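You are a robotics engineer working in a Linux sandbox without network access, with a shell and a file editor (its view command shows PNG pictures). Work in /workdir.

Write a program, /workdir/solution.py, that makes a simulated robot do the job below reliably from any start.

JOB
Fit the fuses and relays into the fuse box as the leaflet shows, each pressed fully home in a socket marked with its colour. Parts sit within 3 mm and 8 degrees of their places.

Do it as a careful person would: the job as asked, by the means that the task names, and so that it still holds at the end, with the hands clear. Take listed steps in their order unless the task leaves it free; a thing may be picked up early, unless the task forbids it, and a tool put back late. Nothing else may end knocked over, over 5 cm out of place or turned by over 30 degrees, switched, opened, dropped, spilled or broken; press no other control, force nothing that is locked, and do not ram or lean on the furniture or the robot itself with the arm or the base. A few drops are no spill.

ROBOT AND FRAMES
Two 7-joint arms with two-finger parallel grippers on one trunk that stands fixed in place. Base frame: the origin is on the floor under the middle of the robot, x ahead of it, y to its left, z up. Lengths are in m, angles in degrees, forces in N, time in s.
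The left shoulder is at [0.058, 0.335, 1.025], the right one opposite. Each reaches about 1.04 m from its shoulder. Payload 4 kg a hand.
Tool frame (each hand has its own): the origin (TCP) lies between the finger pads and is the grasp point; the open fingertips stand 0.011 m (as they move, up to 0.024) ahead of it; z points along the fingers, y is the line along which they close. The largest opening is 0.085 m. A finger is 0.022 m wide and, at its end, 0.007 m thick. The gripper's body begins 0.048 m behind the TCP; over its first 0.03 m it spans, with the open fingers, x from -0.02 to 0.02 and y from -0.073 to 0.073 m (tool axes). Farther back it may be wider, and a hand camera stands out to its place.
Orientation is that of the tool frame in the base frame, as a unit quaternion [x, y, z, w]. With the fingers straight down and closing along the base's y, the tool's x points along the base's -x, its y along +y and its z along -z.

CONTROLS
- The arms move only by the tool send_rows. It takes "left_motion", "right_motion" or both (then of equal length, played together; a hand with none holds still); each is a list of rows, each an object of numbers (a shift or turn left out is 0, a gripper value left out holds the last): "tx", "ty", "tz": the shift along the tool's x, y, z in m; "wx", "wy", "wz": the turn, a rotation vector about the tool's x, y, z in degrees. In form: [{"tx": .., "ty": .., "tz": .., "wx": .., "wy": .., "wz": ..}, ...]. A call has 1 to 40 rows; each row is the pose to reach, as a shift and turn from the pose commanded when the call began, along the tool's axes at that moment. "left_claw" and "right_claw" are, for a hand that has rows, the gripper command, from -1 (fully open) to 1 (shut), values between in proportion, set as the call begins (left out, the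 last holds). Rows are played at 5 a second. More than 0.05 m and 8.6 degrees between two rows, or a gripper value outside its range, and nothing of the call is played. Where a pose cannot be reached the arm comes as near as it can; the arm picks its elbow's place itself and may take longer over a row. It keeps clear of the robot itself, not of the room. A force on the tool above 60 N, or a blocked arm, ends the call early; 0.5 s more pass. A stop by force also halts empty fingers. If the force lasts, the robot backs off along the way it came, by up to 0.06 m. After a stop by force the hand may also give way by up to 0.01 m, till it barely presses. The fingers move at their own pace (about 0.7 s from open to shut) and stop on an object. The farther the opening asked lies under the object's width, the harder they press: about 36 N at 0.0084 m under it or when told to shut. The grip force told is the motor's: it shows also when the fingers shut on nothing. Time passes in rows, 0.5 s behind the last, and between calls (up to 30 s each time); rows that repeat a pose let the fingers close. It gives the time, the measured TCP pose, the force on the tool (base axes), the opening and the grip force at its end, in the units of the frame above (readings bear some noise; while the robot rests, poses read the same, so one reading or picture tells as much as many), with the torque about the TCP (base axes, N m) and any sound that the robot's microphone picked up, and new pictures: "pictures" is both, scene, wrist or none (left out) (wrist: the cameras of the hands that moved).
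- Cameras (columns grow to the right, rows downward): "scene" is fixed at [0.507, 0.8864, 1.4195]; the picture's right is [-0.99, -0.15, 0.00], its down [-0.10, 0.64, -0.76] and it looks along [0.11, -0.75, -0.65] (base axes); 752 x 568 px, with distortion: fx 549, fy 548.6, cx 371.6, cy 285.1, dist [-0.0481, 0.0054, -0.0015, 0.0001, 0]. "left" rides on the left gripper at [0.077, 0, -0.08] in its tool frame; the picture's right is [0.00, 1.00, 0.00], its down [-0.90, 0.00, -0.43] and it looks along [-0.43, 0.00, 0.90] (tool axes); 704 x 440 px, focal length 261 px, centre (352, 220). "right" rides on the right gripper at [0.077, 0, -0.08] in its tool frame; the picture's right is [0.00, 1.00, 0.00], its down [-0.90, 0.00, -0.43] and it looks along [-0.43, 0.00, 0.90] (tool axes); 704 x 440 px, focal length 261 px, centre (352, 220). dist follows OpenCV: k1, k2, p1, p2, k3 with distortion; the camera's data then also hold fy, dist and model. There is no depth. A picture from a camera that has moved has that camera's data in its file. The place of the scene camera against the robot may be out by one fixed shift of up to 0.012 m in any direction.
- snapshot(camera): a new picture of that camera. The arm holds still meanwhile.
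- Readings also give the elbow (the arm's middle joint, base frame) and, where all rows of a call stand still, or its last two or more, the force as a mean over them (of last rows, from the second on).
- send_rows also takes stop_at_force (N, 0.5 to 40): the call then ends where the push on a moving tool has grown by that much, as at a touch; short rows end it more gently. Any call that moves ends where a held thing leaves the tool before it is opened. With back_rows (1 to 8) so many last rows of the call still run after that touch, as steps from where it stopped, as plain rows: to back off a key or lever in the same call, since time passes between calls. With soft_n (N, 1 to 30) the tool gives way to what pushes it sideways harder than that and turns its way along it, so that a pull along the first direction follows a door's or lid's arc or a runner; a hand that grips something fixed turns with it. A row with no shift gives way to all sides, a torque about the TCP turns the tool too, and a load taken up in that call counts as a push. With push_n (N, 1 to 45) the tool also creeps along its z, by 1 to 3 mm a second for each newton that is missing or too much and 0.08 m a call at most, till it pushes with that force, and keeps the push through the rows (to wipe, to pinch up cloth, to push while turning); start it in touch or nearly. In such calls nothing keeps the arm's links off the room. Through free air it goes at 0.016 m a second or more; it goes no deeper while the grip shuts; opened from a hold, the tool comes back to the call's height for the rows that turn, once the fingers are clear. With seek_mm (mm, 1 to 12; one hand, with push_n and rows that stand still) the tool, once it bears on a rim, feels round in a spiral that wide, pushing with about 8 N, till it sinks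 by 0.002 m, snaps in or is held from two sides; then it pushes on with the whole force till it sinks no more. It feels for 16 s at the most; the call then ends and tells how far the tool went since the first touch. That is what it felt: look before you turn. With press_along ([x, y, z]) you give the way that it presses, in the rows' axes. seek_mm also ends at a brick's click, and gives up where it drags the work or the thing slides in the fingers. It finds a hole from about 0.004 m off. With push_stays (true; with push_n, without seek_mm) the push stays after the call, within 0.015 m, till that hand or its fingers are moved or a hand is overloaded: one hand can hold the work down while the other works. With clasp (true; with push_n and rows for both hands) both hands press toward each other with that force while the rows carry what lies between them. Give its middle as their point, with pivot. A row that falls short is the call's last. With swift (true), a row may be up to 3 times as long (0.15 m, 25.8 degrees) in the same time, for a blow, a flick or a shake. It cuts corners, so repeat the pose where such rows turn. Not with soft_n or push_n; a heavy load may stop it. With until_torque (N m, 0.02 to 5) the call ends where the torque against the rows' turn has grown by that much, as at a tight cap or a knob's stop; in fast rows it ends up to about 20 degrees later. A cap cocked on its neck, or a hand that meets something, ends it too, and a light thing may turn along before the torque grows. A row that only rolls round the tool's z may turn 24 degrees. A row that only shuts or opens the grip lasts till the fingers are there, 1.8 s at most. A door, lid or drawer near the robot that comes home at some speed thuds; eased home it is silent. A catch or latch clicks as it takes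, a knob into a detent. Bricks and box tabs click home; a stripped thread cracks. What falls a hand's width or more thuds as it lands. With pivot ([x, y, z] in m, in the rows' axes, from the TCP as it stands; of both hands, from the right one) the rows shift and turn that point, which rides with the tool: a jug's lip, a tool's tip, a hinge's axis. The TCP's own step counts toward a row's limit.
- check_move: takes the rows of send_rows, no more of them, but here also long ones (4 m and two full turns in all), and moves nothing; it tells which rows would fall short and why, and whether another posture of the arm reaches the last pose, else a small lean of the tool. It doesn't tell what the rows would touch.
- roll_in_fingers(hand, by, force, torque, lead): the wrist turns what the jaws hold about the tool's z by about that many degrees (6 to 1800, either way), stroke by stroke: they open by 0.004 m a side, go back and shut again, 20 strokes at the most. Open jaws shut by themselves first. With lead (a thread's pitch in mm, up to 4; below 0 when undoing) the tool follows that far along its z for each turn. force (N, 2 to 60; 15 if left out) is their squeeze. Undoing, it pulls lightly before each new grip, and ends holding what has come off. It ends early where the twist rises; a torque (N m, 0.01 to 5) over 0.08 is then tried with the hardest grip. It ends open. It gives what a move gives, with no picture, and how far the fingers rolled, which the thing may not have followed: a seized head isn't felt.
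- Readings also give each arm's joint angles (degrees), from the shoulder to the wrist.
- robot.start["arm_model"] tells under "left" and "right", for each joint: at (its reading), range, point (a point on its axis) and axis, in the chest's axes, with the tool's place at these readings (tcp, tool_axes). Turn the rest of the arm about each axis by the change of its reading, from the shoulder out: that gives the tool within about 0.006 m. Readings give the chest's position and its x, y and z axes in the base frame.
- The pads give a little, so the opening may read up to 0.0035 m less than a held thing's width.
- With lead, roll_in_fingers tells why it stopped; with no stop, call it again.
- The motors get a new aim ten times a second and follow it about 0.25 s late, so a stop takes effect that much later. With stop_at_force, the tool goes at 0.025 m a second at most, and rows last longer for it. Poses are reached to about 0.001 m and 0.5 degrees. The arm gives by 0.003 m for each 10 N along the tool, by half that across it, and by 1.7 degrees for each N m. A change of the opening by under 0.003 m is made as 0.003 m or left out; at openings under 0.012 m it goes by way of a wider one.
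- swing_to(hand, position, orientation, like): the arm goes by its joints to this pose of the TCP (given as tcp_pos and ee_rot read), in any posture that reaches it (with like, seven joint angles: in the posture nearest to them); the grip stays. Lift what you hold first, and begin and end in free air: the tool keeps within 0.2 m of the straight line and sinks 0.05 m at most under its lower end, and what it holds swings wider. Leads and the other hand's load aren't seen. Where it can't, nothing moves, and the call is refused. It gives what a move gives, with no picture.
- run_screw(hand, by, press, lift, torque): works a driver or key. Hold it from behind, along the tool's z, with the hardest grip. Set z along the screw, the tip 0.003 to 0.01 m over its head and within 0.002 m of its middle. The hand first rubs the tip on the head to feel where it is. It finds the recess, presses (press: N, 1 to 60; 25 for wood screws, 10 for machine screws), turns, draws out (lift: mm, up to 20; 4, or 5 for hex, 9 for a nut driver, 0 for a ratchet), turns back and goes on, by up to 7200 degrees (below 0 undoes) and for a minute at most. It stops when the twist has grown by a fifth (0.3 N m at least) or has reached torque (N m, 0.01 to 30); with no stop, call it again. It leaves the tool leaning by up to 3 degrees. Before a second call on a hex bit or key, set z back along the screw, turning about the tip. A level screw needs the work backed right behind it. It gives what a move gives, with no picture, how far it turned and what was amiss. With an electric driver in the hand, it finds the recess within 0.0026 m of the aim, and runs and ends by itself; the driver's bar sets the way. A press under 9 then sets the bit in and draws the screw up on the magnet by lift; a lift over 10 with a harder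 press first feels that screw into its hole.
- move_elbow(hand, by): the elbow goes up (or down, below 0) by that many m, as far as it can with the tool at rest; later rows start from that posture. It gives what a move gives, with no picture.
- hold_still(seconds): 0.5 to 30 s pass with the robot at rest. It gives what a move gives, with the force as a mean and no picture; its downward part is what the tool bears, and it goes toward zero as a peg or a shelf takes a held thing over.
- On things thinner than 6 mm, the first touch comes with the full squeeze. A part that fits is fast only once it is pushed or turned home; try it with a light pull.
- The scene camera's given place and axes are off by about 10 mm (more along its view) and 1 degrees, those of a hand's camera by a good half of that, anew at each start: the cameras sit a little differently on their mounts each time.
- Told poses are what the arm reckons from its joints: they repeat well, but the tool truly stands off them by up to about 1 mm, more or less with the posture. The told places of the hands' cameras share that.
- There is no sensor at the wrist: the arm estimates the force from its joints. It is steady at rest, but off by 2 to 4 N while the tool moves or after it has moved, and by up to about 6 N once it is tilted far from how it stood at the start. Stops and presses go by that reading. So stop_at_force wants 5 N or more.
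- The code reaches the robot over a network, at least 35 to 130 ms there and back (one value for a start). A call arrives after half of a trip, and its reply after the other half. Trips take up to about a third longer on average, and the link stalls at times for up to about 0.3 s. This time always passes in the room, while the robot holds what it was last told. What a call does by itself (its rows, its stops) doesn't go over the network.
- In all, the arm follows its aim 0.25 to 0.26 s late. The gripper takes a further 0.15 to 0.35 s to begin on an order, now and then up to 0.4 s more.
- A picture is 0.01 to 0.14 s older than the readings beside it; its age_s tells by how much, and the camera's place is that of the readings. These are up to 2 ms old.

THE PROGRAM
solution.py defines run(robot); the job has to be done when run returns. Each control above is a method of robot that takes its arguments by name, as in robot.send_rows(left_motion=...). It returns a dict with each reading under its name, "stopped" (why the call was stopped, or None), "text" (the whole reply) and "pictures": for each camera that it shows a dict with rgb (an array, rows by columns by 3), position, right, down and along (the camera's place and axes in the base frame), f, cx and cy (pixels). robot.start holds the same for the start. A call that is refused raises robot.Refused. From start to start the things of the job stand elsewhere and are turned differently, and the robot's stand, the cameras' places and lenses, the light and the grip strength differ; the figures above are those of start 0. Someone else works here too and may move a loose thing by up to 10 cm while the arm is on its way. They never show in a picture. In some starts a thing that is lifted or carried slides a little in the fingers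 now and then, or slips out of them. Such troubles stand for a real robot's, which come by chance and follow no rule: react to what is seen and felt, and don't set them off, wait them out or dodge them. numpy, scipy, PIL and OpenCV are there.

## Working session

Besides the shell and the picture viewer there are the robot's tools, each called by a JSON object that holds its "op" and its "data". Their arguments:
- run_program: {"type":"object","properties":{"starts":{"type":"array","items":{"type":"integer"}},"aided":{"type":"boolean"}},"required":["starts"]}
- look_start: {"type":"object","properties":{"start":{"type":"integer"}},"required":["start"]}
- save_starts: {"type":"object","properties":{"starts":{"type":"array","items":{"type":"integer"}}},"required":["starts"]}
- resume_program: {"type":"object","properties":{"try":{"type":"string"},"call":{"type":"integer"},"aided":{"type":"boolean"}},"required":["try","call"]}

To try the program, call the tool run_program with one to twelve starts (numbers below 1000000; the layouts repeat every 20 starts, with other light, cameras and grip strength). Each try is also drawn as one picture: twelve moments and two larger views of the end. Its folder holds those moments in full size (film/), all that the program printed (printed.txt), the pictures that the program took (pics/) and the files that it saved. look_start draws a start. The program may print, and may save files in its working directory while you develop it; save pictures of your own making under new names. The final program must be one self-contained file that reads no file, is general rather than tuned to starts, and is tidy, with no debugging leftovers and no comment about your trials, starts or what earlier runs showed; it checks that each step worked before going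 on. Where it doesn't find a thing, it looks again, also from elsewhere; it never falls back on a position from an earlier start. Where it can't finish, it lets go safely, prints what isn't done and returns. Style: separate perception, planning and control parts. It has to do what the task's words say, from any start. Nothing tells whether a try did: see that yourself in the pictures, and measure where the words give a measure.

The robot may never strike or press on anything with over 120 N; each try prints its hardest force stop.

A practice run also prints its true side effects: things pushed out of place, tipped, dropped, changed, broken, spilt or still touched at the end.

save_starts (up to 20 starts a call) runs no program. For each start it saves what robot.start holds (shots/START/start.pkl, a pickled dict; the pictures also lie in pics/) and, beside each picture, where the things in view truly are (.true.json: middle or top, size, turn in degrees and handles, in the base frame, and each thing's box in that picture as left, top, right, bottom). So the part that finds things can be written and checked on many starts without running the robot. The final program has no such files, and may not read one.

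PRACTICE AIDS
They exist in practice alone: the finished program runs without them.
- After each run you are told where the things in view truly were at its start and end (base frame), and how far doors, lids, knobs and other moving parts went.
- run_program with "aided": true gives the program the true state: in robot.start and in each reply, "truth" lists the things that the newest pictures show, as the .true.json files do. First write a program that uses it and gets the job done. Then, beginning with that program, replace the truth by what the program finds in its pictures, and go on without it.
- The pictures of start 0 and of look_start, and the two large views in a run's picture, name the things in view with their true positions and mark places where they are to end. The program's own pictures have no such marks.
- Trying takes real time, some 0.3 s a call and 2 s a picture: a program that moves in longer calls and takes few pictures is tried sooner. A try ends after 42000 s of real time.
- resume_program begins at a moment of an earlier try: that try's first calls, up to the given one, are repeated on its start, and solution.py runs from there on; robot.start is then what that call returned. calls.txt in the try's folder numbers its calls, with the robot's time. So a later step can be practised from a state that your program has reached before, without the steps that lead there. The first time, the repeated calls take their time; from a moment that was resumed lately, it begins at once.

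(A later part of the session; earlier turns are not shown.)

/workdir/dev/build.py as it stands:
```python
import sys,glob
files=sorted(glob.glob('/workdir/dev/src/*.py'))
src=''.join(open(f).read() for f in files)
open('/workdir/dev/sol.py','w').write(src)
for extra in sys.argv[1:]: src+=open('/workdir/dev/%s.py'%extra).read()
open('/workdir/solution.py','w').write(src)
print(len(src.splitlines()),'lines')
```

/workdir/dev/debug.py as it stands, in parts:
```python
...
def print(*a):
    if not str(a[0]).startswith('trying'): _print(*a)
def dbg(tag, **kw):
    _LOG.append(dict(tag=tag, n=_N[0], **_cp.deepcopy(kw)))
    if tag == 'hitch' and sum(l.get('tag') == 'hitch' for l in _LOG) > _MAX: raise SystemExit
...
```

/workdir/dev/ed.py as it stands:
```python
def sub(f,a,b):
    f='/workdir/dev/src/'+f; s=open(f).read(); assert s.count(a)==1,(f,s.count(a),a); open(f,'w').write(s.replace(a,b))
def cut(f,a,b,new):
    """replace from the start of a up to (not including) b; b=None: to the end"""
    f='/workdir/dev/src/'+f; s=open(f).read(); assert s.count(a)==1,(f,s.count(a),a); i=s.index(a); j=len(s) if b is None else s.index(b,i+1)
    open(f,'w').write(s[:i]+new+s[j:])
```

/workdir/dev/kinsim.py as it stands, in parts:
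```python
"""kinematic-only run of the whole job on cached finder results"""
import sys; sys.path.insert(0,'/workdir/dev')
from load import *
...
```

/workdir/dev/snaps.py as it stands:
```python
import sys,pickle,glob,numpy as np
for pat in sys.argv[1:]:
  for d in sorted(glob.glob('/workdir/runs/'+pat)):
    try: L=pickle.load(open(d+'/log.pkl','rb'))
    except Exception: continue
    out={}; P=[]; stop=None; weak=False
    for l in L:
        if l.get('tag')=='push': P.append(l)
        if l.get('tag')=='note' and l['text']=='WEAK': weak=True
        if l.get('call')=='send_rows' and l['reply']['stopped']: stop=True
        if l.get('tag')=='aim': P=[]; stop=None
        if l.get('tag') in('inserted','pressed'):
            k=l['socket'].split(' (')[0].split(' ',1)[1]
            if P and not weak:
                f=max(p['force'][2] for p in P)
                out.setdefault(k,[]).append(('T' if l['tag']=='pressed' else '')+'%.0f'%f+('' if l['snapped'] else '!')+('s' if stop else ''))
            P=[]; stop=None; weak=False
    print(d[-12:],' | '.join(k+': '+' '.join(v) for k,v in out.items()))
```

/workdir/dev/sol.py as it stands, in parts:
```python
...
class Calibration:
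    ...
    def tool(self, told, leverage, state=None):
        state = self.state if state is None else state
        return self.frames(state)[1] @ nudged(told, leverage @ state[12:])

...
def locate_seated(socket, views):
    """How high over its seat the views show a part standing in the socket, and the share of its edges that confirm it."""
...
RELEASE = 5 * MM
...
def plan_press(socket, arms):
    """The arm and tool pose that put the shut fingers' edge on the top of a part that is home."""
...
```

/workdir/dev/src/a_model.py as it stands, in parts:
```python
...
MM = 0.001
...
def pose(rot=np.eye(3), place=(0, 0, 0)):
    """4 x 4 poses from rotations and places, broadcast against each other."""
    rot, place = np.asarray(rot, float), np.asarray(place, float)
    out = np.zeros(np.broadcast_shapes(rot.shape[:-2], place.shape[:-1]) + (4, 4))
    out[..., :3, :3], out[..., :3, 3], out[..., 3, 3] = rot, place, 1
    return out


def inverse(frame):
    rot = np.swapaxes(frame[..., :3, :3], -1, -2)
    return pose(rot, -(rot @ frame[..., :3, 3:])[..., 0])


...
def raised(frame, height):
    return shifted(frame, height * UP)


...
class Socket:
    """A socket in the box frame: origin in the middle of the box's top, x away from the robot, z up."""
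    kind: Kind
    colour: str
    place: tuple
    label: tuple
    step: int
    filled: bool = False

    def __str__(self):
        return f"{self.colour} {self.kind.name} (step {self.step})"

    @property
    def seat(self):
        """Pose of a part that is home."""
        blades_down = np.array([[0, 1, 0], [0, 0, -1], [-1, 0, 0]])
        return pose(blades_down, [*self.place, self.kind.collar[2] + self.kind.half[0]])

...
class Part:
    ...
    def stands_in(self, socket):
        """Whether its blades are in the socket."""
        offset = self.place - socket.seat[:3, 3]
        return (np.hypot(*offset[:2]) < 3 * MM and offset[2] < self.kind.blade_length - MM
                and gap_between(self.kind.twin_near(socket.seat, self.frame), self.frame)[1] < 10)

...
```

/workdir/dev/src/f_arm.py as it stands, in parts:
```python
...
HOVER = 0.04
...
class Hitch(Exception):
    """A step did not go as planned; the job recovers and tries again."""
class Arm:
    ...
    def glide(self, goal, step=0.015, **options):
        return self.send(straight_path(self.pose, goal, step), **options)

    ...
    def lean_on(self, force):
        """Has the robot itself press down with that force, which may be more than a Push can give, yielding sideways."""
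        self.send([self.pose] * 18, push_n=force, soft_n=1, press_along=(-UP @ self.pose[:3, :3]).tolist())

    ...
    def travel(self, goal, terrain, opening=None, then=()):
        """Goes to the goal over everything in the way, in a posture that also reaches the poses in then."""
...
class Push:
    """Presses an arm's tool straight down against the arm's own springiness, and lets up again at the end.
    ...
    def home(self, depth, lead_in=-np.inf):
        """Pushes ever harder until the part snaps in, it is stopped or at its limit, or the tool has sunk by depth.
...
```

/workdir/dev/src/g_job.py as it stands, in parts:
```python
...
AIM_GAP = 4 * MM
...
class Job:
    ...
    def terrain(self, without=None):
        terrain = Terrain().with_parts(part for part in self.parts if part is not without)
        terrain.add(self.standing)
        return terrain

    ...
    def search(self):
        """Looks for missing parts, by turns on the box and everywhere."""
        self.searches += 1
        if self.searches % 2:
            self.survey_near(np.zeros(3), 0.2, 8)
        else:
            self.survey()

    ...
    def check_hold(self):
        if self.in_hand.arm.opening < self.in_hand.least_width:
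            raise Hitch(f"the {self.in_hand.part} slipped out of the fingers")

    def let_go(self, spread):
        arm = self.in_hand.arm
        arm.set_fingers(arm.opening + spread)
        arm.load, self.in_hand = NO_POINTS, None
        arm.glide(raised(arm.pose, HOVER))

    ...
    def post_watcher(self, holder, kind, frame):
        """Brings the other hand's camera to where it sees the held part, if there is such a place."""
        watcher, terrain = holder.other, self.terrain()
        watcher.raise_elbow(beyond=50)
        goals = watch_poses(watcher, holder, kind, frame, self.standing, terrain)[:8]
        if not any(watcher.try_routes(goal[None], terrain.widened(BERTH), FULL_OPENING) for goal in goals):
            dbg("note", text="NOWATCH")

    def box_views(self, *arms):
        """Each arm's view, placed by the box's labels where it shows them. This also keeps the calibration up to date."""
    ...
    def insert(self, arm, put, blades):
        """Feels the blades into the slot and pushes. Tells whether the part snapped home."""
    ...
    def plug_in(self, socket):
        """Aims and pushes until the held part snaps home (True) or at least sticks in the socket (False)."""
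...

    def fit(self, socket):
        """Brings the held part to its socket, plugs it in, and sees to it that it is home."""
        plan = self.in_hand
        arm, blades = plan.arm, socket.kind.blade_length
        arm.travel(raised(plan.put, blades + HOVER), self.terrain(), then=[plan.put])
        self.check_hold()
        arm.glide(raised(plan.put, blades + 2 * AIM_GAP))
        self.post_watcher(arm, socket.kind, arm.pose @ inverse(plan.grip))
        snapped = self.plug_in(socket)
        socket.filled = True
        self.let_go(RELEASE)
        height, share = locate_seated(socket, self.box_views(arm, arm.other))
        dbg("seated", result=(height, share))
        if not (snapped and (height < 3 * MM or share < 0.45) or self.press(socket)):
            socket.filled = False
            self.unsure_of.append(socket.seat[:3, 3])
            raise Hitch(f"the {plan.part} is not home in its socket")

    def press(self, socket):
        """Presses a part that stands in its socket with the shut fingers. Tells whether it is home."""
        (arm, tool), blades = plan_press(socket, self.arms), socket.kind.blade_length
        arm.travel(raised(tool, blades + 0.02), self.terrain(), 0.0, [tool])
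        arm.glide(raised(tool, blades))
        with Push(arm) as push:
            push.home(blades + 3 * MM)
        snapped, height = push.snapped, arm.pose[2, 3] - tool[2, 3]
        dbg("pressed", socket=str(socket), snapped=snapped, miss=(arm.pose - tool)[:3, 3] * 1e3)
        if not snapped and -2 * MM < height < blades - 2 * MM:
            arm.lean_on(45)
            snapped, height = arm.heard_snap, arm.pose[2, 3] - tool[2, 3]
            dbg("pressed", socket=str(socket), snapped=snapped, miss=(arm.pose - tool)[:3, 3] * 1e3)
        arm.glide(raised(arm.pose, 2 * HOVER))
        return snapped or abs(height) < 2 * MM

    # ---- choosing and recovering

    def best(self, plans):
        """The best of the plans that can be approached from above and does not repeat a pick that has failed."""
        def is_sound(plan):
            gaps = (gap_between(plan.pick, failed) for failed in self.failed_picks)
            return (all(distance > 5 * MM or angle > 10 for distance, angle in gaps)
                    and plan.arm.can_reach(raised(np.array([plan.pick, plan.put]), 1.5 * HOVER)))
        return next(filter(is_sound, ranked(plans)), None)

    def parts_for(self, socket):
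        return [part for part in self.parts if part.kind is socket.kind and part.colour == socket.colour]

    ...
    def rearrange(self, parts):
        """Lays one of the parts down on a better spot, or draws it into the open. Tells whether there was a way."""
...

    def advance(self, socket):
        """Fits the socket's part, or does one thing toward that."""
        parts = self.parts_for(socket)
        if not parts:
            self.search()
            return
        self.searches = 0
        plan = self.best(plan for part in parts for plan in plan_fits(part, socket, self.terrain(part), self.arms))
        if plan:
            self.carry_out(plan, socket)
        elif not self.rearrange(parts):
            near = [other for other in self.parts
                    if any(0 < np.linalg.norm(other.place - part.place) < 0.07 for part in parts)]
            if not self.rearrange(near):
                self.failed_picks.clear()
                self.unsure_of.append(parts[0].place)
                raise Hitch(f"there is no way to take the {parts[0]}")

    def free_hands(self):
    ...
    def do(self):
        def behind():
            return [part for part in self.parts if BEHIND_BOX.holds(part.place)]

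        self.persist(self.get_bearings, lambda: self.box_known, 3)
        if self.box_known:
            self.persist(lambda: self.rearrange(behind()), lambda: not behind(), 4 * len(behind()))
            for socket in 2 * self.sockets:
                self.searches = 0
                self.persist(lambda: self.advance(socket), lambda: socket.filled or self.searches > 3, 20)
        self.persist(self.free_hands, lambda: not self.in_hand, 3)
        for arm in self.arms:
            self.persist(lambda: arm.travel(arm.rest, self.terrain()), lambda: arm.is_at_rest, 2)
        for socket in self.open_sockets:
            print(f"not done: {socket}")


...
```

```bash
cd /workdir && export OMP_NUM_THREADS=1 OPENBLAS_NUM_THREADS=1; cat > /tmp/e.py <<'E'
import sys; sys.path.insert(0,'/workdir/dev')
from ed import *
sub('a_model.py','''    filled: bool = False
''','''    filled: bool = False
    done: bool = False
''')
sub('a_model.py','''    """A socket in the box frame: origin in the middle of the box's top, x away from the robot, z up."""''',
'''    """A socket in the box frame: origin in the middle of the box's top, x away from the robot, z up.

    It is filled once a part stands in it, and done once that part is known to be home.
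    """''')
cut('g_job.py','''    def fit(self, socket):''','''    # ---- choosing and recovering''','''    def fit(self, socket):
        """Brings the held part to its socket, plugs it in, and looks whether it is home."""
        plan = self.in_hand
        arm, blades = plan.arm, socket.kind.blade_length
        arm.travel(raised(plan.put, blades + HOVER), self.terrain(), then=[plan.put])
        self.check_hold()
        arm.glide(raised(plan.put, blades + 2 * AIM_GAP))
        self.post_watcher(arm, socket.kind, arm.pose @ inverse(plan.grip))
        snapped = self.plug_in(socket)
        socket.filled = True
        self.let_go(RELEASE)
        height, share = locate_seated(socket, self.box_views(arm, arm.other))
        dbg("seated", result=(height, share))
        socket.done = snapped and (height < 3 * MM or share < 0.45)

    def press(self, socket):
        """Presses the part that stands in the socket home with the shut fingers."""
        (arm, tool), blades = plan_press(socket, self.arms), socket.kind.blade_length
        arm.travel(raised(tool, blades + 0.02), self.terrain(), 0.0, [tool])
        arm.glide(raised(tool, blades))
        with Push(arm) as push:
            push.home(blades + 3 * MM)
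        snapped, height = push.snapped or arm.heard_snap, arm.pose[2, 3] - tool[2, 3]
        dbg("pressed", socket=str(socket), snapped=snapped, miss=(arm.pose - tool)[:3, 3] * 1e3)
        if not snapped and -2 * MM < height < blades - 2 * MM:
            arm.lean_on(45)
            snapped, height = arm.heard_snap, arm.pose[2, 3] - tool[2, 3]
            dbg("pressed", socket=str(socket), snapped=snapped, miss=(arm.pose - tool)[:3, 3] * 1e3)
        arm.glide(raised(arm.pose, 2 * HOVER))
        socket.filled = socket.done = snapped or abs(height) < 2 * MM
        if not socket.done:
            self.unsure_of.append(socket.seat[:3, 3])
            raise Hitch(f"the {socket} is not home")

''')
cut('g_job.py','''    def advance(self, socket):''','''        plan = self.best(plan for part in parts for plan in plan_fits''','''    def advance(self, socket):
        """Fits the socket's part, or does one thing toward that. What has fallen on the box comes first."""
        parts, fallen = self.parts_for(socket), [part for part in self.parts if part.is_on_box]
        parts = [part for part in parts if part in fallen] or parts
        if not socket.filled and parts and parts[0].stands_in(socket):
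            self.parts.remove(parts[0])
            socket.filled = True
        if socket.filled:
            self.press(socket)
        elif not parts:
            self.search()
        elif not self.rearrange([part for part in fallen if part not in parts]):
            self.fetch(parts, socket)

    def fetch(self, parts, socket):
        """Fits one of the parts into the socket, or else moves it or what is in its way."""
        self.searches = 0
''')
sub('g_job.py','''lambda: socket.filled or self.searches > 3, 20)''','''lambda: socket.done or self.searches > 3, 20)''')
sub('g_job.py','''        for socket in self.open_sockets:
            print(f"not done: {socket}")''','''        for socket in self.sockets:
            if not socket.done:
                print(f"not done: {socket}")''')
E
python3 /tmp/e.py; python3 dev/build.py debug; sed -n '/def advance/,/def free_hands/p' dev/src/g_job.py; cat dev/kinsim.py | head -80
```

```text
2372 lines
    def advance(self, socket):
        """Fits the socket's part, or does one thing toward that. What has fallen on the box comes first."""
        parts, fallen = self.parts_for(socket), [part for part in self.parts if part.is_on_box]
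        parts = [part for part in parts if part in fallen] or parts
        if not socket.filled and parts and parts[0].stands_in(socket):
            self.parts.remove(parts[0])
            socket.filled = True
        if socket.filled:
            self.press(socket)
        elif not parts:
            self.search()
        elif not self.rearrange([part for part in fallen if part not in parts]):
            self.fetch(parts, socket)

    def fetch(self, parts, socket):
        """Fits one of the parts into the socket, or else moves it or what is in its way."""
        self.searches = 0
        plan = self.best(plan for part in parts for plan in plan_fits(part, socket, self.terrain(part), self.arms))
        if plan:
            self.carry_out(plan, socket)
        elif not self.rearrange(parts):
            near = [other for other in self.parts
                    if any(0 < np.linalg.norm(other.place - part.place) < 0.07 for part in parts)]
            if not self.rearrange(near):
                self.failed_picks.clear()
                self.unsure_of.append(parts[0].place)
                raise Hitch(f"there is no way to take the {parts[0]}")

    def free_hands(self):
"""kinematic-only run of the whole job on cached finder results"""
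import sys; sys.path.insert(0,'/workdir/dev')
from load import *
import evs, copy
KN={k.name:k for k in KINDS}
class Refused(Exception): pass
class Kin:
    Refused=Refused
    def __init__(s,start):
        s.start=start; s.r=dict(start); s.n=0; s.width=0; s.rows=0
        s.c={h:Chain(start,h,np.eye(4)) for h in HANDS}
        for h,c in s.c.items(): c.low,c.high=np.radians(start['arm_model'][h]['range']).T+np.radians([[1],[-1]])
        s.q={h:np.radians(start[h+'_joint angles']) for h in HANDS}; s.set()
    def set(s):
        s.r=dict(s.r); s.r['stopped']=None; s.n+=1
        for h in HANDS:
            T=s.c[h].forward(s.q[h][None])[0][0]; s.r[h+'_tcp_pos']=T[:3,3]; s.r[h+'_ee_rot']=Rotation.from_matrix(T[:3,:3]).as_quat(); s.r[h+'_joint angles']=np.degrees(s.q[h])
        return s.r
    def track(s,kw,limit):
        h='left' if 'left_motion' in kw else 'right'; c=s.c[h]; q=s.q[h][None]; T0=c.forward(q)[0][0]; last=T0; worst=0
        assert len(kw[h+'_motion'])<=40
        for r in kw[h+'_motion']:
            G=T0@pose(turn(np.radians([r['wx'],r['wy'],r['wz']])),[r['tx'],r['ty'],r['tz']]); d,a=gap_between(last,G)
            if limit and (d>0.05 or a>8.6): raise Refused('row too long %.3f %.1f'%(d,a))
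            n=int(max(d/0.025,a/4.3))+1; w=turn_of(last[:3,:3].T@G[:3,:3])
            for k in range(1,n+1): q,m=c.solve(pose(last[:3,:3]@turn(w*k/n),last[:3,3]+(G-last)[:3,3]*k/n)[None],q,2,0.0)
            last=G; worst=max(worst,m[0])
        return h,q[0],worst
    def send_rows(s,**kw):
        h,q,w=s.track(kw,True); s.q[h]=q; s.rows+=len(kw[h+'_motion']); r=s.set()
        if h+'_claw' in kw:
            o=(1-kw[h+'_claw'])/2*FULL_OPENING; r[h+'_opening']=max(o,s.width) if o<1e-6 else o; r[h+'_grasp_force']=36*(o<1e-6)
        return r
    def check_move(s,**kw):
        s.n+=1; ok=s.track(kw,False)[2]<0.006
        if not ok: sol.dbg('note',text='short')
        return {'text':'ok' if ok else 'fall short'}
    def move_elbow(s,hand,by):
        c=s.c[hand]; q=s.q[hand][None]; G=c.forward(q)[0]
        for _ in range(100):
            _,J=c.jacobian(q); n=np.linalg.svd(J[0])[2][-1]; z=lambda q:c.forward(q)[1][0,3,2]
            q2=c.solve(G,max((q+0.04*n,q-0.04*n),key=z),2,0.0)
            if z(q2[0])<=z(q) or q2[1][0]>1e-3: break
            q=q2[0]
        s.q[hand]=q[0]; return s.set()
    def swing_to(s,hand,position,orientation,like):
        s.q[hand]=np.radians(like); return s.set()
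def simulate(k):
    c=pickle.load(open(f'/workdir/dev/cache/{k}.pkl','rb')); old,_=load(c['name'],want=[]); rb=Kin(old.arms[0].robot.start); rb.start=rb.r
    LOG=[]; sol.dbg=lambda tag,**kw: LOG.append(dict(tag=tag,n=rb.n,**copy.deepcopy(kw))); sol.print=lambda *a:None if a[0].startswith('try') else print(*a)
    class J(Job):
        def find_box(s,arm):
            for a,o in zip(s.arms,old.arms): a.calibration=Calibration(o.chain.base); a.chain.base=o.chain.base
        def calibrate(s,arm): pass
        def renew_parts(s,*a):
            if not s.parts and not s.surveys: s.parts=[Part(KN[n],f,q,p,col) for n,f,q,p,col in c['parts']]
            s.surveys+=1
        def take(s,plan): rb.width=plan.width; Job.take(s,plan); rb.width=0
        def drag(s,plan):
            rb.width=0; Job.drag(s,plan); plan.part.frame=shifted(plan.part.frame,(plan.put-plan.pick)[:3,3])
        def box_views(s,*a): return {}
        def plug_in(s,socket): s.in_hand.arm.glide(s.in_hand.put); return True
        def inspect(s,*a): pass
    Arm.look=lambda s:None; Job.view_of_parts=lambda s,a:None; sol.relocate=lambda p,v:p.frame; sol.paint=lambda *a:0; sol.locate_seated=lambda *a:(0,1)
    t=time.time(); job=J(rb); job.do()
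    return job,LOG,rb,time.time()-t
if __name__=='__main__':
    verbose='-v' in sys.argv
    for k in [int(a) for a in sys.argv[1:] if a!='-v']:
        job,LOG,rb,t=simulate(k); N=lambda f:sum(map(f,LOG))
        print('start',k,'cpu %.0f calls %d rows %d'%(t,rb.n,rb.rows),'moves',N(lambda l:l.get('what')=='move'),'drags',N(lambda l:l.get('what')=='drag'),'swings',N(lambda l:l['tag']=='swing'),'elbows',N(lambda l:'ELBOW' in l.get('text','')),'nowatch',N(lambda l:'NOWATCH' in l.get('text','')),'short',N(lambda l:'short' in l.get('text','')),'hitches',[l['why'][-25:] for l in LOG if l['tag']=='hitch'],flush=True)
        if verbose: print(evs.lines([l for l in LOG if l['tag'] in('plan','note','swing','hitch')]))
```

```bash
cd /workdir && export OMP_NUM_THREADS=1 OPENBLAS_NUM_THREADS=1
python3 dev/kinsim.py 1 | cut -c1-300; python3 dev/build.py debug
```

```text
start 1 cpu 37 calls 505 rows 2745 moves 10 drags 0 swings 0 elbows 17 nowatch 0 short 0 hitches []
2372 lines
```

{"op": "run_program", "data": {"starts": [101,105,107,108,110,111,112,115,118,119]}}

```text
start 101: the program ran to its end; ended at 1264 s after 946 calls; force stops 1, the hardest at 527 N; side effects: none; picture: runs/018_start101/film.png
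truly, at the start (base frame, m): ten amp fuse middle [0.643, 0.338, 0.748], turned -1.0 degrees; fifteen amp fuse middle [0.703, 0.265, 0.748], turned -45.0 degrees; five amp fuse middle [0.778, 0.343, 0.748], turned 11.0 degrees; twenty amp fuse middle [0.702, 0.215, 0.748], turned -170.0 degrees; thirty amp fuse middle [0.571, 0.126, 0.748], turned -65.0 degrees; fifteen amp fuse middle [0.685, 0.31, 0.748], turned -177.0 degrees; ten amp fuse middle [0.584, 0.337, 0.748], turned 13.0 degrees; thirty amp fuse middle [0.57, 0.085, 0.748], turned 142.0 degrees; five amp fuse middle [0.691, 0.146, 0.748], turned 71.0 degrees; twenty amp fuse middle [0.625, 0.191, 0.748], turned 106.0 degrees; large forty amp fuse middle [0.526, -0.067, 0.755], turned 0.0 degrees; large sixty amp fuse middle [0.638, -0.42, 0.749], turned 145.0 degrees; large fifty amp fuse middle [0.793, -0.2, 0.749], turned 34.0 degrees; large forty amp fuse middle [0.653, -0.36, 0.749], turned -37.0 degrees; horn relay middle [0.556, -0.244, 0.759], turned -3.0 degrees; fan relay middle [0.722, -0.327, 0.759], turned -111.0 degrees
truly, at the end (base frame, m): ten amp fuse middle [0.684, 0.044, 0.794], turned 90.0 degrees; fifteen amp fuse middle [0.684, 0.07, 0.794], turned 90.0 degrees; five amp fuse middle [0.684, -0.008, 0.794], turned 90.0 degrees; twenty amp fuse middle [0.684, -0.034, 0.794], turned 90.0 degrees; thirty amp fuse middle [0.684, 0.018, 0.794], turned 90.0 degrees; fifteen amp fuse middle [0.638, 0.044, 0.794], turned 90.0 degrees; ten amp fuse middle [0.638, 0.07, 0.794], turned 90.0 degrees; thirty amp fuse middle [0.638, -0.034, 0.794], turned 90.0 degrees; five amp fuse middle [0.639, 0.018, 0.794], turned 90.0 degrees; twenty amp fuse middle [0.639, -0.008, 0.794], turned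 90.0 degrees; large forty amp fuse middle [0.69, -0.116, 0.802], turned 90.0 degrees; large sixty amp fuse middle [0.64, -0.116, 0.801], turned -90.0 degrees; large fifty amp fuse middle [0.69, -0.086, 0.801], turned -90.0 degrees; large forty amp fuse middle [0.641, -0.086, 0.801], turned -90.0 degrees; horn relay middle [0.742, 0.06, 0.805], turned -180.0 degrees; fan relay middle [0.742, 0.0, 0.804], turned 179.0 degrees
calls 946 cpu 90 wall 2086 hitches 2

start 105: the program ran to its end; ended at 1480 s after 1082 calls; force stops 0; side effects: none; picture: runs/018_start105/film.png
truly, at the start (base frame, m): ten amp fuse middle [0.755, 0.295, 0.748], turned 29.0 degrees; fifteen amp fuse middle [0.573, 0.21, 0.748], turned -11.0 degrees; five amp fuse middle [0.548, 0.467, 0.748], turned 13.0 degrees; twenty amp fuse middle [0.544, 0.415, 0.748], turned -111.0 degrees; thirty amp fuse middle [0.59, 0.302, 0.748], turned 90.0 degrees; fifteen amp fuse middle [0.805, 0.311, 0.748], turned -164.0 degrees; ten amp fuse middle [0.772, 0.329, 0.748], turned -158.0 degrees; thirty amp fuse middle [0.765, 0.36, 0.748], turned -107.0 degrees; five amp fuse middle [0.617, 0.494, 0.748], turned 38.0 degrees; twenty amp fuse middle [0.814, 0.197, 0.748], turned -152.0 degrees; large forty amp fuse middle [0.753, -0.272, 0.749], turned 45.0 degrees; large sixty amp fuse middle [0.643, -0.074, 0.749], turned -8.0 degrees; large fifty amp fuse middle [0.584, -0.138, 0.749], turned -106.0 degrees; large forty amp fuse middle [0.546, -0.292, 0.762], turned 83.0 degrees; horn relay middle [0.822, 0.1, 0.759], turned -10.0 degrees; fan relay middle [0.539, -0.336, 0.754], turned -14.0 degrees
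truly, at the end (base frame, m): ten amp fuse middle [0.685, 0.194, 0.794], turned 90.0 degrees; fifteen amp fuse middle [0.684, 0.22, 0.794], turned 89.0 degrees; five amp fuse middle [0.685, 0.142, 0.794], turned 90.0 degrees; twenty amp fuse middle [0.639, 0.142, 0.794], turned 90.0 degrees; thirty amp fuse middle [0.685, 0.168, 0.794], turned 90.0 degrees; fifteen amp fuse middle [0.638, 0.194, 0.794], turned 90.0 degrees; ten amp fuse middle [0.638, 0.221, 0.794], turned 90.0 degrees; thirty amp fuse middle [0.638, 0.116, 0.794], turned 90.0 degrees; five amp fuse middle [0.639, 0.168, 0.794], turned 88.0 degrees; twenty amp fuse middle [0.685, 0.116, 0.794], turned 90.0 degrees; large forty amp fuse middle [0.69, 0.034, 0.801], turned -90.0 degrees; large sixty amp fuse middle [0.641, 0.034, 0.802], turned -90.0 degrees; large fifty amp fuse middle [0.69, 0.064, 0.802], turned -90.0 degrees; large forty amp fuse middle [0.64, 0.064, 0.802], turned 90.0 degrees; horn relay middle [0.742, 0.21, 0.804], turned 180.0 degrees; fan relay middle [0.742, 0.15, 0.804], turned 180.0 degrees
calls 1082 cpu 127 wall 2448 hitches 3

start 107: the program ran to its end; ended at 565 s after 398 calls; force stops 0; side effects: pump relay is still touched; picture: runs/018_start107/film.png
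truly, at the start (base frame, m): ten amp fuse middle [0.705, 0.207, 0.748], turned -77.0 degrees; fifteen amp fuse middle [0.565, 0.144, 0.748], turned 136.0 degrees; five amp fuse middle [0.551, 0.35, 0.748], turned -22.0 degrees; twenty amp fuse middle [0.759, 0.289, 0.748], turned -90.0 degrees; thirty amp fuse middle [0.578, 0.246, 0.748], turned -87.0 degrees; fifteen amp fuse middle [0.813, 0.031, 0.748], turned 120.0 degrees; ten amp fuse middle [0.699, 0.279, 0.748], turned 61.0 degrees; thirty amp fuse middle [0.571, 0.298, 0.748], turned -95.0 degrees; five amp fuse middle [0.573, 0.347, 0.748], turned 150.0 degrees; twenty amp fuse middle [0.703, 0.168, 0.748], turned -30.0 degrees; large forty amp fuse middle [0.643, -0.248, 0.749], turned 117.0 degrees; large sixty amp fuse middle [0.555, -0.159, 0.749], turned -8.0 degrees; large fifty amp fuse middle [0.586, -0.279, 0.749], turned -98.0 degrees; large forty amp fuse middle [0.779, -0.24, 0.749], turned -58.0 degrees; horn relay middle [0.555, -0.22, 0.759], turned -117.0 degrees; fan relay middle [0.71, -0.464, 0.758], turned -88.0 degrees
truly, at the end (base frame, m): ten amp fuse middle [0.705, 0.207, 0.748], turned -77.0 degrees; fifteen amp fuse middle [0.565, 0.144, 0.748], turned 136.0 degrees; five amp fuse middle [0.551, 0.35, 0.748], turned -22.0 degrees; twenty amp fuse middle [0.759, 0.289, 0.748], turned -91.0 degrees; thirty amp fuse middle [0.578, 0.246, 0.748], turned -87.0 degrees; fifteen amp fuse middle [0.776, 0.234, 0.748], turned 157.0 degrees; ten amp fuse middle [0.699, 0.279, 0.748], turned 62.0 degrees; thirty amp fuse middle [0.571, 0.298, 0.748], turned -96.0 degrees; five amp fuse middle [0.573, 0.347, 0.748], turned 150.0 degrees; twenty amp fuse middle [0.703, 0.168,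 0.748], turned -31.0 degrees; large forty amp fuse middle [0.643, -0.248, 0.749], turned 118.0 degrees; large sixty amp fuse middle [0.555, -0.159, 0.749], turned -8.0 degrees; large fifty amp fuse middle [0.586, -0.279, 0.749], turned -99.0 degrees; horn relay middle [0.555, -0.22, 0.759], turned -124.0 degrees; fan relay middle [0.71, -0.464, 0.758], turned -88.0 degrees; fog relay middle [0.567, -0.402, 0.759], turned -103.0 degrees
too many hitches
calls 398 cpu 192 wall 901 hitches 15

start 108: the program ran to its end; ended at 2090 s after 1731 calls; force stops 0; side effects: none; picture: runs/018_start108/film.png
truly, at the start (base frame, m): ten amp fuse middle [0.564, 0.467, 0.748], turned -90.0 degrees; fifteen amp fuse middle [0.793, 0.394, 0.748], turned 91.0 degrees; five amp fuse middle [0.824, 0.303, 0.748], turned -12.0 degrees; twenty amp fuse middle [0.785, 0.329, 0.748], turned -93.0 degrees; thirty amp fuse middle [0.556, 0.317, 0.748], turned -108.0 degrees; fifteen amp fuse middle [0.57, 0.423, 0.748], turned 115.0 degrees; ten amp fuse middle [0.668, 0.571, 0.748], turned -1.0 degrees; thirty amp fuse middle [0.626, 0.507, 0.748], turned -150.0 degrees; five amp fuse middle [0.752, 0.419, 0.748], turned -38.0 degrees; twenty amp fuse middle [0.787, 0.448, 0.748], turned 3.0 degrees; large forty amp fuse middle [0.766, -0.072, 0.749], turned -72.0 degrees; large sixty amp fuse middle [0.558, 0.251, 0.749], turned 160.0 degrees; large fifty amp fuse middle [0.753, -0.135, 0.749], turned -49.0 degrees; large forty amp fuse middle [0.559, 0.061, 0.749], turned 70.0 degrees; horn relay middle [0.728, -0.022, 0.759], turned 84.0 degrees; fan relay middle [0.816, -0.059, 0.759], turned -73.0 degrees
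truly, at the end (base frame, m): ten amp fuse middle [0.684, 0.244, 0.794], turned 90.0 degrees; fifteen amp fuse middle [0.638, 0.244, 0.794], turned 90.0 degrees; five amp fuse middle [0.684, 0.192, 0.794], turned 90.0 degrees; twenty amp fuse middle [0.639, 0.192, 0.794], turned 90.0 degrees; fifteen amp fuse middle [0.685, 0.27, 0.794], turned 90.0 degrees; ten amp fuse middle [0.638, 0.27, 0.794], turned 90.0 degrees; thirty amp fuse middle [0.685, 0.218, 0.794], turned 90.0 degrees; five amp fuse middle [0.639, 0.218, 0.794], turned 90.0 degrees; twenty amp fuse middle [0.685, 0.166, 0.794], turned 90.0 degrees; large forty amp fuse middle [0.64, 0.114, 0.802], turned -90.0 degrees; large sixty amp fuse middle [0.796, 0.469, 0.749], turned -9.0 degrees; large fifty amp fuse middle [0.69, 0.114, 0.802], turned 90.0 degrees; horn relay middle [0.742, 0.26, 0.804], turned -179.0 degrees; fan relay middle [0.742, 0.2, 0.804], turned 90.0 degrees; fog relay middle [0.742, 0.14, 0.804], turned 180.0 degrees; pump relay middle [0.742, 0.08, 0.804], turned -180.0 degrees
not done: blue large fuse (step 3)
calls 1731 cpu 176 wall 3466 hitches 2

start 110: the program ran to its end; ended at 1399 s after 1058 calls; force stops 0; side effects: none; picture: runs/018_start110/film.png
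truly, at the start (base frame, m): ten amp fuse middle [0.817, 0.091, 0.748], turned 10.0 degrees; fifteen amp fuse middle [0.75, 0.404, 0.748], turned -179.0 degrees; five amp fuse middle [0.547, 0.167, 0.748], turned -141.0 degrees; twenty amp fuse middle [0.771, 0.473, 0.748], turned -146.0 degrees; thirty amp fuse middle [0.762, 0.235, 0.748], turned -126.0 degrees; fifteen amp fuse middle [0.563, 0.414, 0.748], turned -175.0 degrees; ten amp fuse middle [0.588, 0.258, 0.748], turned 8.0 degrees; thirty amp fuse middle [0.739, 0.476, 0.748], turned -97.0 degrees; five amp fuse middle [0.771, 0.293, 0.748], turned -115.0 degrees; twenty amp fuse middle [0.575, 0.362, 0.748], turned 48.0 degrees; large forty amp fuse middle [0.562, -0.144, 0.749], turned 124.0 degrees; large sixty amp fuse middle [0.556, -0.018, 0.749], turned -61.0 degrees; large fifty amp fuse middle [0.556, -0.184, 0.749], turned -12.0 degrees; large forty amp fuse middle [0.779, -0.228, 0.749], turned -177.0 degrees; horn relay middle [0.69, -0.296, 0.766], turned -110.0 degrees; fan relay middle [0.641, -0.143, 0.759], turned -105.0 degrees
truly, at the end (base frame, m): ten amp fuse middle [0.685, 0.144, 0.794], turned 90.0 degrees; fifteen amp fuse middle [0.638, 0.144, 0.794], turned 90.0 degrees; five amp fuse middle [0.685, 0.092, 0.794], turned 90.0 degrees; twenty amp fuse middle [0.639, 0.092, 0.794], turned 91.0 degrees; thirty amp fuse middle [0.685, 0.118, 0.794], turned 90.0 degrees; fifteen amp fuse middle [0.685, 0.17, 0.794], turned 90.0 degrees; ten amp fuse middle [0.639, 0.17, 0.794], turned 90.0 degrees; thirty amp fuse middle [0.639, 0.066, 0.794], turned 91.0 degrees; five amp fuse middle [0.639, 0.118, 0.794], turned 89.0 degrees; twenty amp fuse middle [0.685, 0.066, 0.794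], turned 90.0 degrees; large forty amp fuse middle [0.641, 0.014, 0.802], turned -91.0 degrees; large sixty amp fuse middle [0.641, -0.016, 0.801], turned -90.0 degrees; large fifty amp fuse middle [0.691, 0.014, 0.802], turned -90.0 degrees; large forty amp fuse middle [0.691, -0.016, 0.802], turned -90.0 degrees; horn relay middle [0.742, 0.16, 0.805], turned 180.0 degrees; fan relay middle [0.742, 0.1, 0.804], turned 179.0 degrees
calls 1058 cpu 107 wall 2329 hitches 2

start 111: the program ran to its end; ended at 1432 s after 978 calls; force stops 0; side effects: none; picture: runs/018_start111/film.png
truly, at the start (base frame, m): ten amp fuse middle [0.609, 0.182, 0.748], turned 5.0 degrees; fifteen amp fuse middle [0.623, 0.415, 0.748], turned 148.0 degrees; five amp fuse middle [0.821, 0.458, 0.748], turned 33.0 degrees; twenty amp fuse middle [0.656, 0.519, 0.748], turned -73.0 degrees; thirty amp fuse middle [0.709, 0.583, 0.743], turned 133.0 degrees; fifteen amp fuse middle [0.607, 0.271, 0.748], turned 126.0 degrees; ten amp fuse middle [0.569, 0.212, 0.743], turned 69.0 degrees; thirty amp fuse middle [0.744, 0.303, 0.748], turned 152.0 degrees; five amp fuse middle [0.758, 0.555, 0.743], turned 98.0 degrees; twenty amp fuse middle [0.691, 0.363, 0.748], turned -52.0 degrees; large forty amp fuse middle [0.691, -0.055, 0.749], turned 97.0 degrees; large sixty amp fuse middle [0.815, -0.18, 0.749], turned 174.0 degrees; large fifty amp fuse middle [0.701, -0.254, 0.749], turned 154.0 degrees; large forty amp fuse middle [0.618, -0.039, 0.749], turned 174.0 degrees; horn relay middle [0.565, -0.014, 0.754], turned -107.0 degrees; fan relay middle [0.6, -0.169, 0.759], turned 108.0 degrees
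truly, at the end (base frame, m): ten amp fuse middle [0.735, 0.194, 0.794], turned 89.0 degrees; fifteen amp fuse middle [0.735, 0.22, 0.794], turned 90.0 degrees; five amp fuse middle [0.734, 0.142, 0.794], turned 90.0 degrees; twenty amp fuse middle [0.735, 0.116, 0.794], turned 89.0 degrees; thirty amp fuse middle [0.689, 0.116, 0.794], turned 90.0 degrees; fifteen amp fuse middle [0.689, 0.194, 0.794], turned 90.0 degrees; ten amp fuse middle [0.689, 0.22, 0.794], turned 90.0 degrees; thirty amp fuse middle [0.734, 0.168, 0.794], turned 89.0 degrees; five amp fuse middle [0.689, 0.168, 0.794], turned 90.0 degrees; twenty amp fuse middle [0.689, 0.142, 0.794], turned 90.0 degrees; large forty amp fuse middle [0.741, 0.034, 0.801], turned -91.0 degrees; large sixty amp fuse middle [0.691, 0.034, 0.802], turned -90.0 degrees; large fifty amp fuse middle [0.741, 0.064, 0.801], turned -90.0 degrees; large forty amp fuse middle [0.691, 0.064, 0.801], turned -90.0 degrees; horn relay middle [0.792, 0.21, 0.804], turned -180.0 degrees; fan relay middle [0.792, 0.15, 0.804], turned -179.0 degrees
calls 978 cpu 84 wall 2408 hitches 0

start 112: the program ran to its end; ended at 1591 s after 1160 calls; force stops 0; side effects: none; picture: runs/018_start112/film.png
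truly, at the start (base frame, m): ten amp fuse middle [0.589, 0.298, 0.748], turned -16.0 degrees; fifteen amp fuse middle [0.637, 0.427, 0.748], turned 36.0 degrees; five amp fuse middle [0.822, 0.235, 0.748], turned -130.0 degrees; twenty amp fuse middle [0.727, 0.295, 0.748], turned 89.0 degrees; thirty amp fuse middle [0.649, 0.589, 0.743], turned -54.0 degrees; fifteen amp fuse middle [0.519, 0.088, 0.743], turned -178.0 degrees; ten amp fuse middle [0.748, 0.453, 0.748], turned -23.0 degrees; thirty amp fuse middle [0.695, 0.446, 0.748], turned -95.0 degrees; five amp fuse middle [0.718, 0.523, 0.748], turned 86.0 degrees; twenty amp fuse middle [0.552, 0.173, 0.748], turned 27.0 degrees; large forty amp fuse middle [0.757, -0.237, 0.749], turned -134.0 degrees; large sixty amp fuse middle [0.568, -0.057, 0.749], turned 129.0 degrees; large fifty amp fuse middle [0.555, -0.162, 0.749], turned -157.0 degrees; large forty amp fuse middle [0.536, 0.049, 0.762], turned 1.0 degrees; horn relay middle [0.654, -0.06, 0.759], turned -53.0 degrees; fan relay middle [0.668, -0.278, 0.759], turned 65.0 degrees
truly, at the end (base frame, m): ten amp fuse middle [0.685, 0.194, 0.794], turned 91.0 degrees; fifteen amp fuse middle [0.684, 0.22, 0.794], turned 90.0 degrees; five amp fuse middle [0.638, 0.168, 0.794], turned 90.0 degrees; twenty amp fuse middle [0.638, 0.142, 0.794], turned 91.0 degrees; thirty amp fuse middle [0.685, 0.168, 0.794], turned 90.0 degrees; fifteen amp fuse middle [0.639, 0.194, 0.794], turned 89.0 degrees; ten amp fuse middle [0.638, 0.22, 0.794], turned 89.0 degrees; thirty amp fuse middle [0.639, 0.116, 0.794], turned 90.0 degrees; five amp fuse middle [0.684, 0.142, 0.794], turned 90.0 degrees; twenty amp fuse middle [0.684, 0.116, 0.794], turned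 90.0 degrees; large forty amp fuse middle [0.69, 0.034, 0.802], turned -89.0 degrees; large sixty amp fuse middle [0.641, 0.034, 0.802], turned -91.0 degrees; large fifty amp fuse middle [0.69, 0.064, 0.801], turned -90.0 degrees; large forty amp fuse middle [0.641, 0.064, 0.802], turned 90.0 degrees; horn relay middle [0.742, 0.21, 0.804], turned -180.0 degrees; fan relay middle [0.742, 0.15, 0.804], turned -180.0 degrees
calls 1160 cpu 113 wall 2552 hitches 2

start 115: the program ran to its end; ended at 1270 s after 974 calls; force stops 0; side effects: none; picture: runs/018_start115/film.png
truly, at the start (base frame, m): ten amp fuse middle [0.58, 0.552, 0.743], turned 101.0 degrees; fifteen amp fuse middle [0.773, 0.457, 0.748], turned -48.0 degrees; five amp fuse middle [0.569, 0.346, 0.748], turned -19.0 degrees; twenty amp fuse middle [0.571, 0.485, 0.748], turned -170.0 degrees; thirty amp fuse middle [0.576, 0.287, 0.748], turned -80.0 degrees; fifteen amp fuse middle [0.545, 0.513, 0.748], turned 173.0 degrees; ten amp fuse middle [0.629, 0.328, 0.748], turned -98.0 degrees; thirty amp fuse middle [0.703, 0.488, 0.748], turned -160.0 degrees; five amp fuse middle [0.55, 0.47, 0.748], turned -176.0 degrees; twenty amp fuse middle [0.787, 0.428, 0.748], turned -55.0 degrees; large forty amp fuse middle [0.641, -0.274, 0.749], turned 107.0 degrees; large sixty amp fuse middle [0.556, -0.155, 0.749], turned -125.0 degrees; large fifty amp fuse middle [0.79, -0.118, 0.749], turned -67.0 degrees; large forty amp fuse middle [0.511, -0.048, 0.744], turned -174.0 degrees; horn relay middle [0.736, -0.082, 0.759], turned 38.0 degrees; fan relay middle [0.74, -0.172, 0.759], turned 76.0 degrees
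truly, at the end (base frame, m): ten amp fuse middle [0.685, 0.194, 0.794], turned 90.0 degrees; fifteen amp fuse middle [0.684, 0.22, 0.794], turned 90.0 degrees; five amp fuse middle [0.684, 0.142, 0.794], turned 90.0 degrees; twenty amp fuse middle [0.638, 0.142, 0.794], turned 90.0 degrees; thirty amp fuse middle [0.684, 0.168, 0.794], turned 89.0 degrees; fifteen amp fuse middle [0.639, 0.194, 0.794], turned 91.0 degrees; ten amp fuse middle [0.638, 0.22, 0.794], turned 90.0 degrees; thirty amp fuse middle [0.639, 0.116, 0.794], turned 90.0 degrees; five amp fuse middle [0.639, 0.168, 0.794], turned 90.0 degrees; twenty amp fuse middle [0.684, 0.116, 0.794], turned 90.0 degrees; large forty amp fuse middle [0.64, 0.064, 0.801], turned -91.0 degrees; large sixty amp fuse middle [0.64, 0.034, 0.802], turned -89.0 degrees; large fifty amp fuse middle [0.691, 0.064, 0.802], turned -90.0 degrees; large forty amp fuse middle [0.691, 0.034, 0.802], turned -90.0 degrees; horn relay middle [0.742, 0.21, 0.804], turned -180.0 degrees; fan relay middle [0.742, 0.15, 0.804], turned 179.0 degrees
calls 974 cpu 89 wall 2119 hitches 1

start 118: the program ran to its end; ended at 1286 s after 939 calls; force stops 0; side effects: none; picture: runs/018_start118/film.png
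truly, at the start (base frame, m): ten amp fuse middle [0.577, 0.198, 0.748], turned 90.0 degrees; fifteen amp fuse middle [0.636, 0.389, 0.748], turned -78.0 degrees; five amp fuse middle [0.596, 0.397, 0.748], turned -33.0 degrees; twenty amp fuse middle [0.657, 0.421, 0.748], turned 26.0 degrees; thirty amp fuse middle [0.775, 0.332, 0.748], turned -132.0 degrees; fifteen amp fuse middle [0.645, 0.251, 0.748], turned 6.0 degrees; ten amp fuse middle [0.643, 0.217, 0.748], turned -148.0 degrees; thirty amp fuse middle [0.622, 0.217, 0.748], turned -89.0 degrees; five amp fuse middle [0.629, 0.467, 0.743], turned 13.0 degrees; twenty amp fuse middle [0.824, 0.326, 0.748], turned -63.0 degrees; large forty amp fuse middle [0.741, -0.262, 0.749], turned -139.0 degrees; large sixty amp fuse middle [0.688, -0.16, 0.762], turned -5.0 degrees; large fifty amp fuse middle [0.511, -0.317, 0.744], turned -172.0 degrees; large forty amp fuse middle [0.769, -0.225, 0.749], turned -98.0 degrees; horn relay middle [0.556, -0.06, 0.759], turned -73.0 degrees; fan relay middle [0.547, -0.125, 0.761], turned -13.0 degrees
truly, at the end (base frame, m): ten amp fuse middle [0.685, 0.094, 0.794], turned 90.0 degrees; fifteen amp fuse middle [0.684, 0.12, 0.794], turned 90.0 degrees; five amp fuse middle [0.684, 0.042, 0.794], turned 90.0 degrees; twenty amp fuse middle [0.638, 0.042, 0.794], turned 90.0 degrees; thirty amp fuse middle [0.684, 0.068, 0.794], turned 90.0 degrees; fifteen amp fuse middle [0.638, 0.094, 0.794], turned 90.0 degrees; ten amp fuse middle [0.638, 0.12, 0.794], turned 91.0 degrees; thirty amp fuse middle [0.638, 0.016, 0.794], turned 90.0 degrees; five amp fuse middle [0.638, 0.068, 0.794], turned 90.0 degrees; twenty amp fuse middle [0.684, 0.016, 0.794],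 turned 90.0 degrees; large forty amp fuse middle [0.64, -0.036, 0.802], turned -90.0 degrees; large sixty amp fuse middle [0.64, -0.066, 0.801], turned 90.0 degrees; large fifty amp fuse middle [0.69, -0.036, 0.802], turned -91.0 degrees; large forty amp fuse middle [0.691, -0.066, 0.802], turned -89.0 degrees; horn relay middle [0.742, 0.11, 0.804], turned 180.0 degrees; fan relay middle [0.742, 0.05, 0.804], turned 180.0 degrees
calls 939 cpu 81 wall 2204 hitches 0

start 119: the program ran to its end; ended at 1331 s after 976 calls; force stops 1, the hardest at 60 N; side effects: none; picture: runs/018_start119/film.png
truly, at the start (base frame, m): ten amp fuse middle [0.553, 0.018, 0.748], turned -99.0 degrees; fifteen amp fuse middle [0.759, 0.13, 0.748], turned 113.0 degrees; five amp fuse middle [0.82, 0.21, 0.748], turned 166.0 degrees; twenty amp fuse middle [0.759, 0.283, 0.748], turned -169.0 degrees; thirty amp fuse middle [0.707, 0.264, 0.748], turned 177.0 degrees; fifteen amp fuse middle [0.786, 0.17, 0.748], turned -19.0 degrees; ten amp fuse middle [0.655, 0.373, 0.748], turned -18.0 degrees; thirty amp fuse middle [0.64, 0.269, 0.748], turned 15.0 degrees; five amp fuse middle [0.632, 0.336, 0.748], turned 42.0 degrees; twenty amp fuse middle [0.557, 0.168, 0.748], turned 141.0 degrees; large forty amp fuse middle [0.568, -0.21, 0.749], turned -38.0 degrees; large sixty amp fuse middle [0.754, -0.306, 0.749], turned -40.0 degrees; large fifty amp fuse middle [0.508, -0.226, 0.744], turned -122.0 degrees; large forty amp fuse middle [0.557, -0.338, 0.749], turned 145.0 degrees; horn relay middle [0.701, -0.455, 0.764], turned 175.0 degrees; fan relay middle [0.78, -0.231, 0.759], turned -60.0 degrees
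truly, at the end (base frame, m): ten amp fuse middle [0.684, 0.044, 0.794], turned 90.0 degrees; fifteen amp fuse middle [0.639, 0.044, 0.794], turned 90.0 degrees; five amp fuse middle [0.638, 0.018, 0.794], turned 91.0 degrees; twenty amp fuse middle [0.638, -0.008, 0.794], turned 91.0 degrees; thirty amp fuse middle [0.638, -0.034, 0.794], turned -90.0 degrees; fifteen amp fuse middle [0.684, 0.07, 0.794], turned 89.0 degrees; ten amp fuse middle [0.639, 0.07, 0.794], turned 90.0 degrees; thirty amp fuse middle [0.684, 0.018, 0.794], turned 90.0 degrees; five amp fuse middle [0.684, -0.008, 0.794], turned 90.0 degrees; twenty amp fuse middle [0.685, -0.034, 0.794], turned -90.0 degrees; large forty amp fuse middle [0.64, -0.086, 0.802], turned -90.0 degrees; large sixty amp fuse middle [0.64, -0.116, 0.802], turned -90.0 degrees; large fifty amp fuse middle [0.69, -0.086, 0.801], turned -90.0 degrees; large forty amp fuse middle [0.69, -0.116, 0.801], turned -90.0 degrees; horn relay middle [0.742, 0.06, 0.804], turned -92.0 degrees; fan relay middle [0.742, 0.0, 0.804], turned 180.0 degrees
calls 976 cpu 84 wall 2322 hitches 0
```

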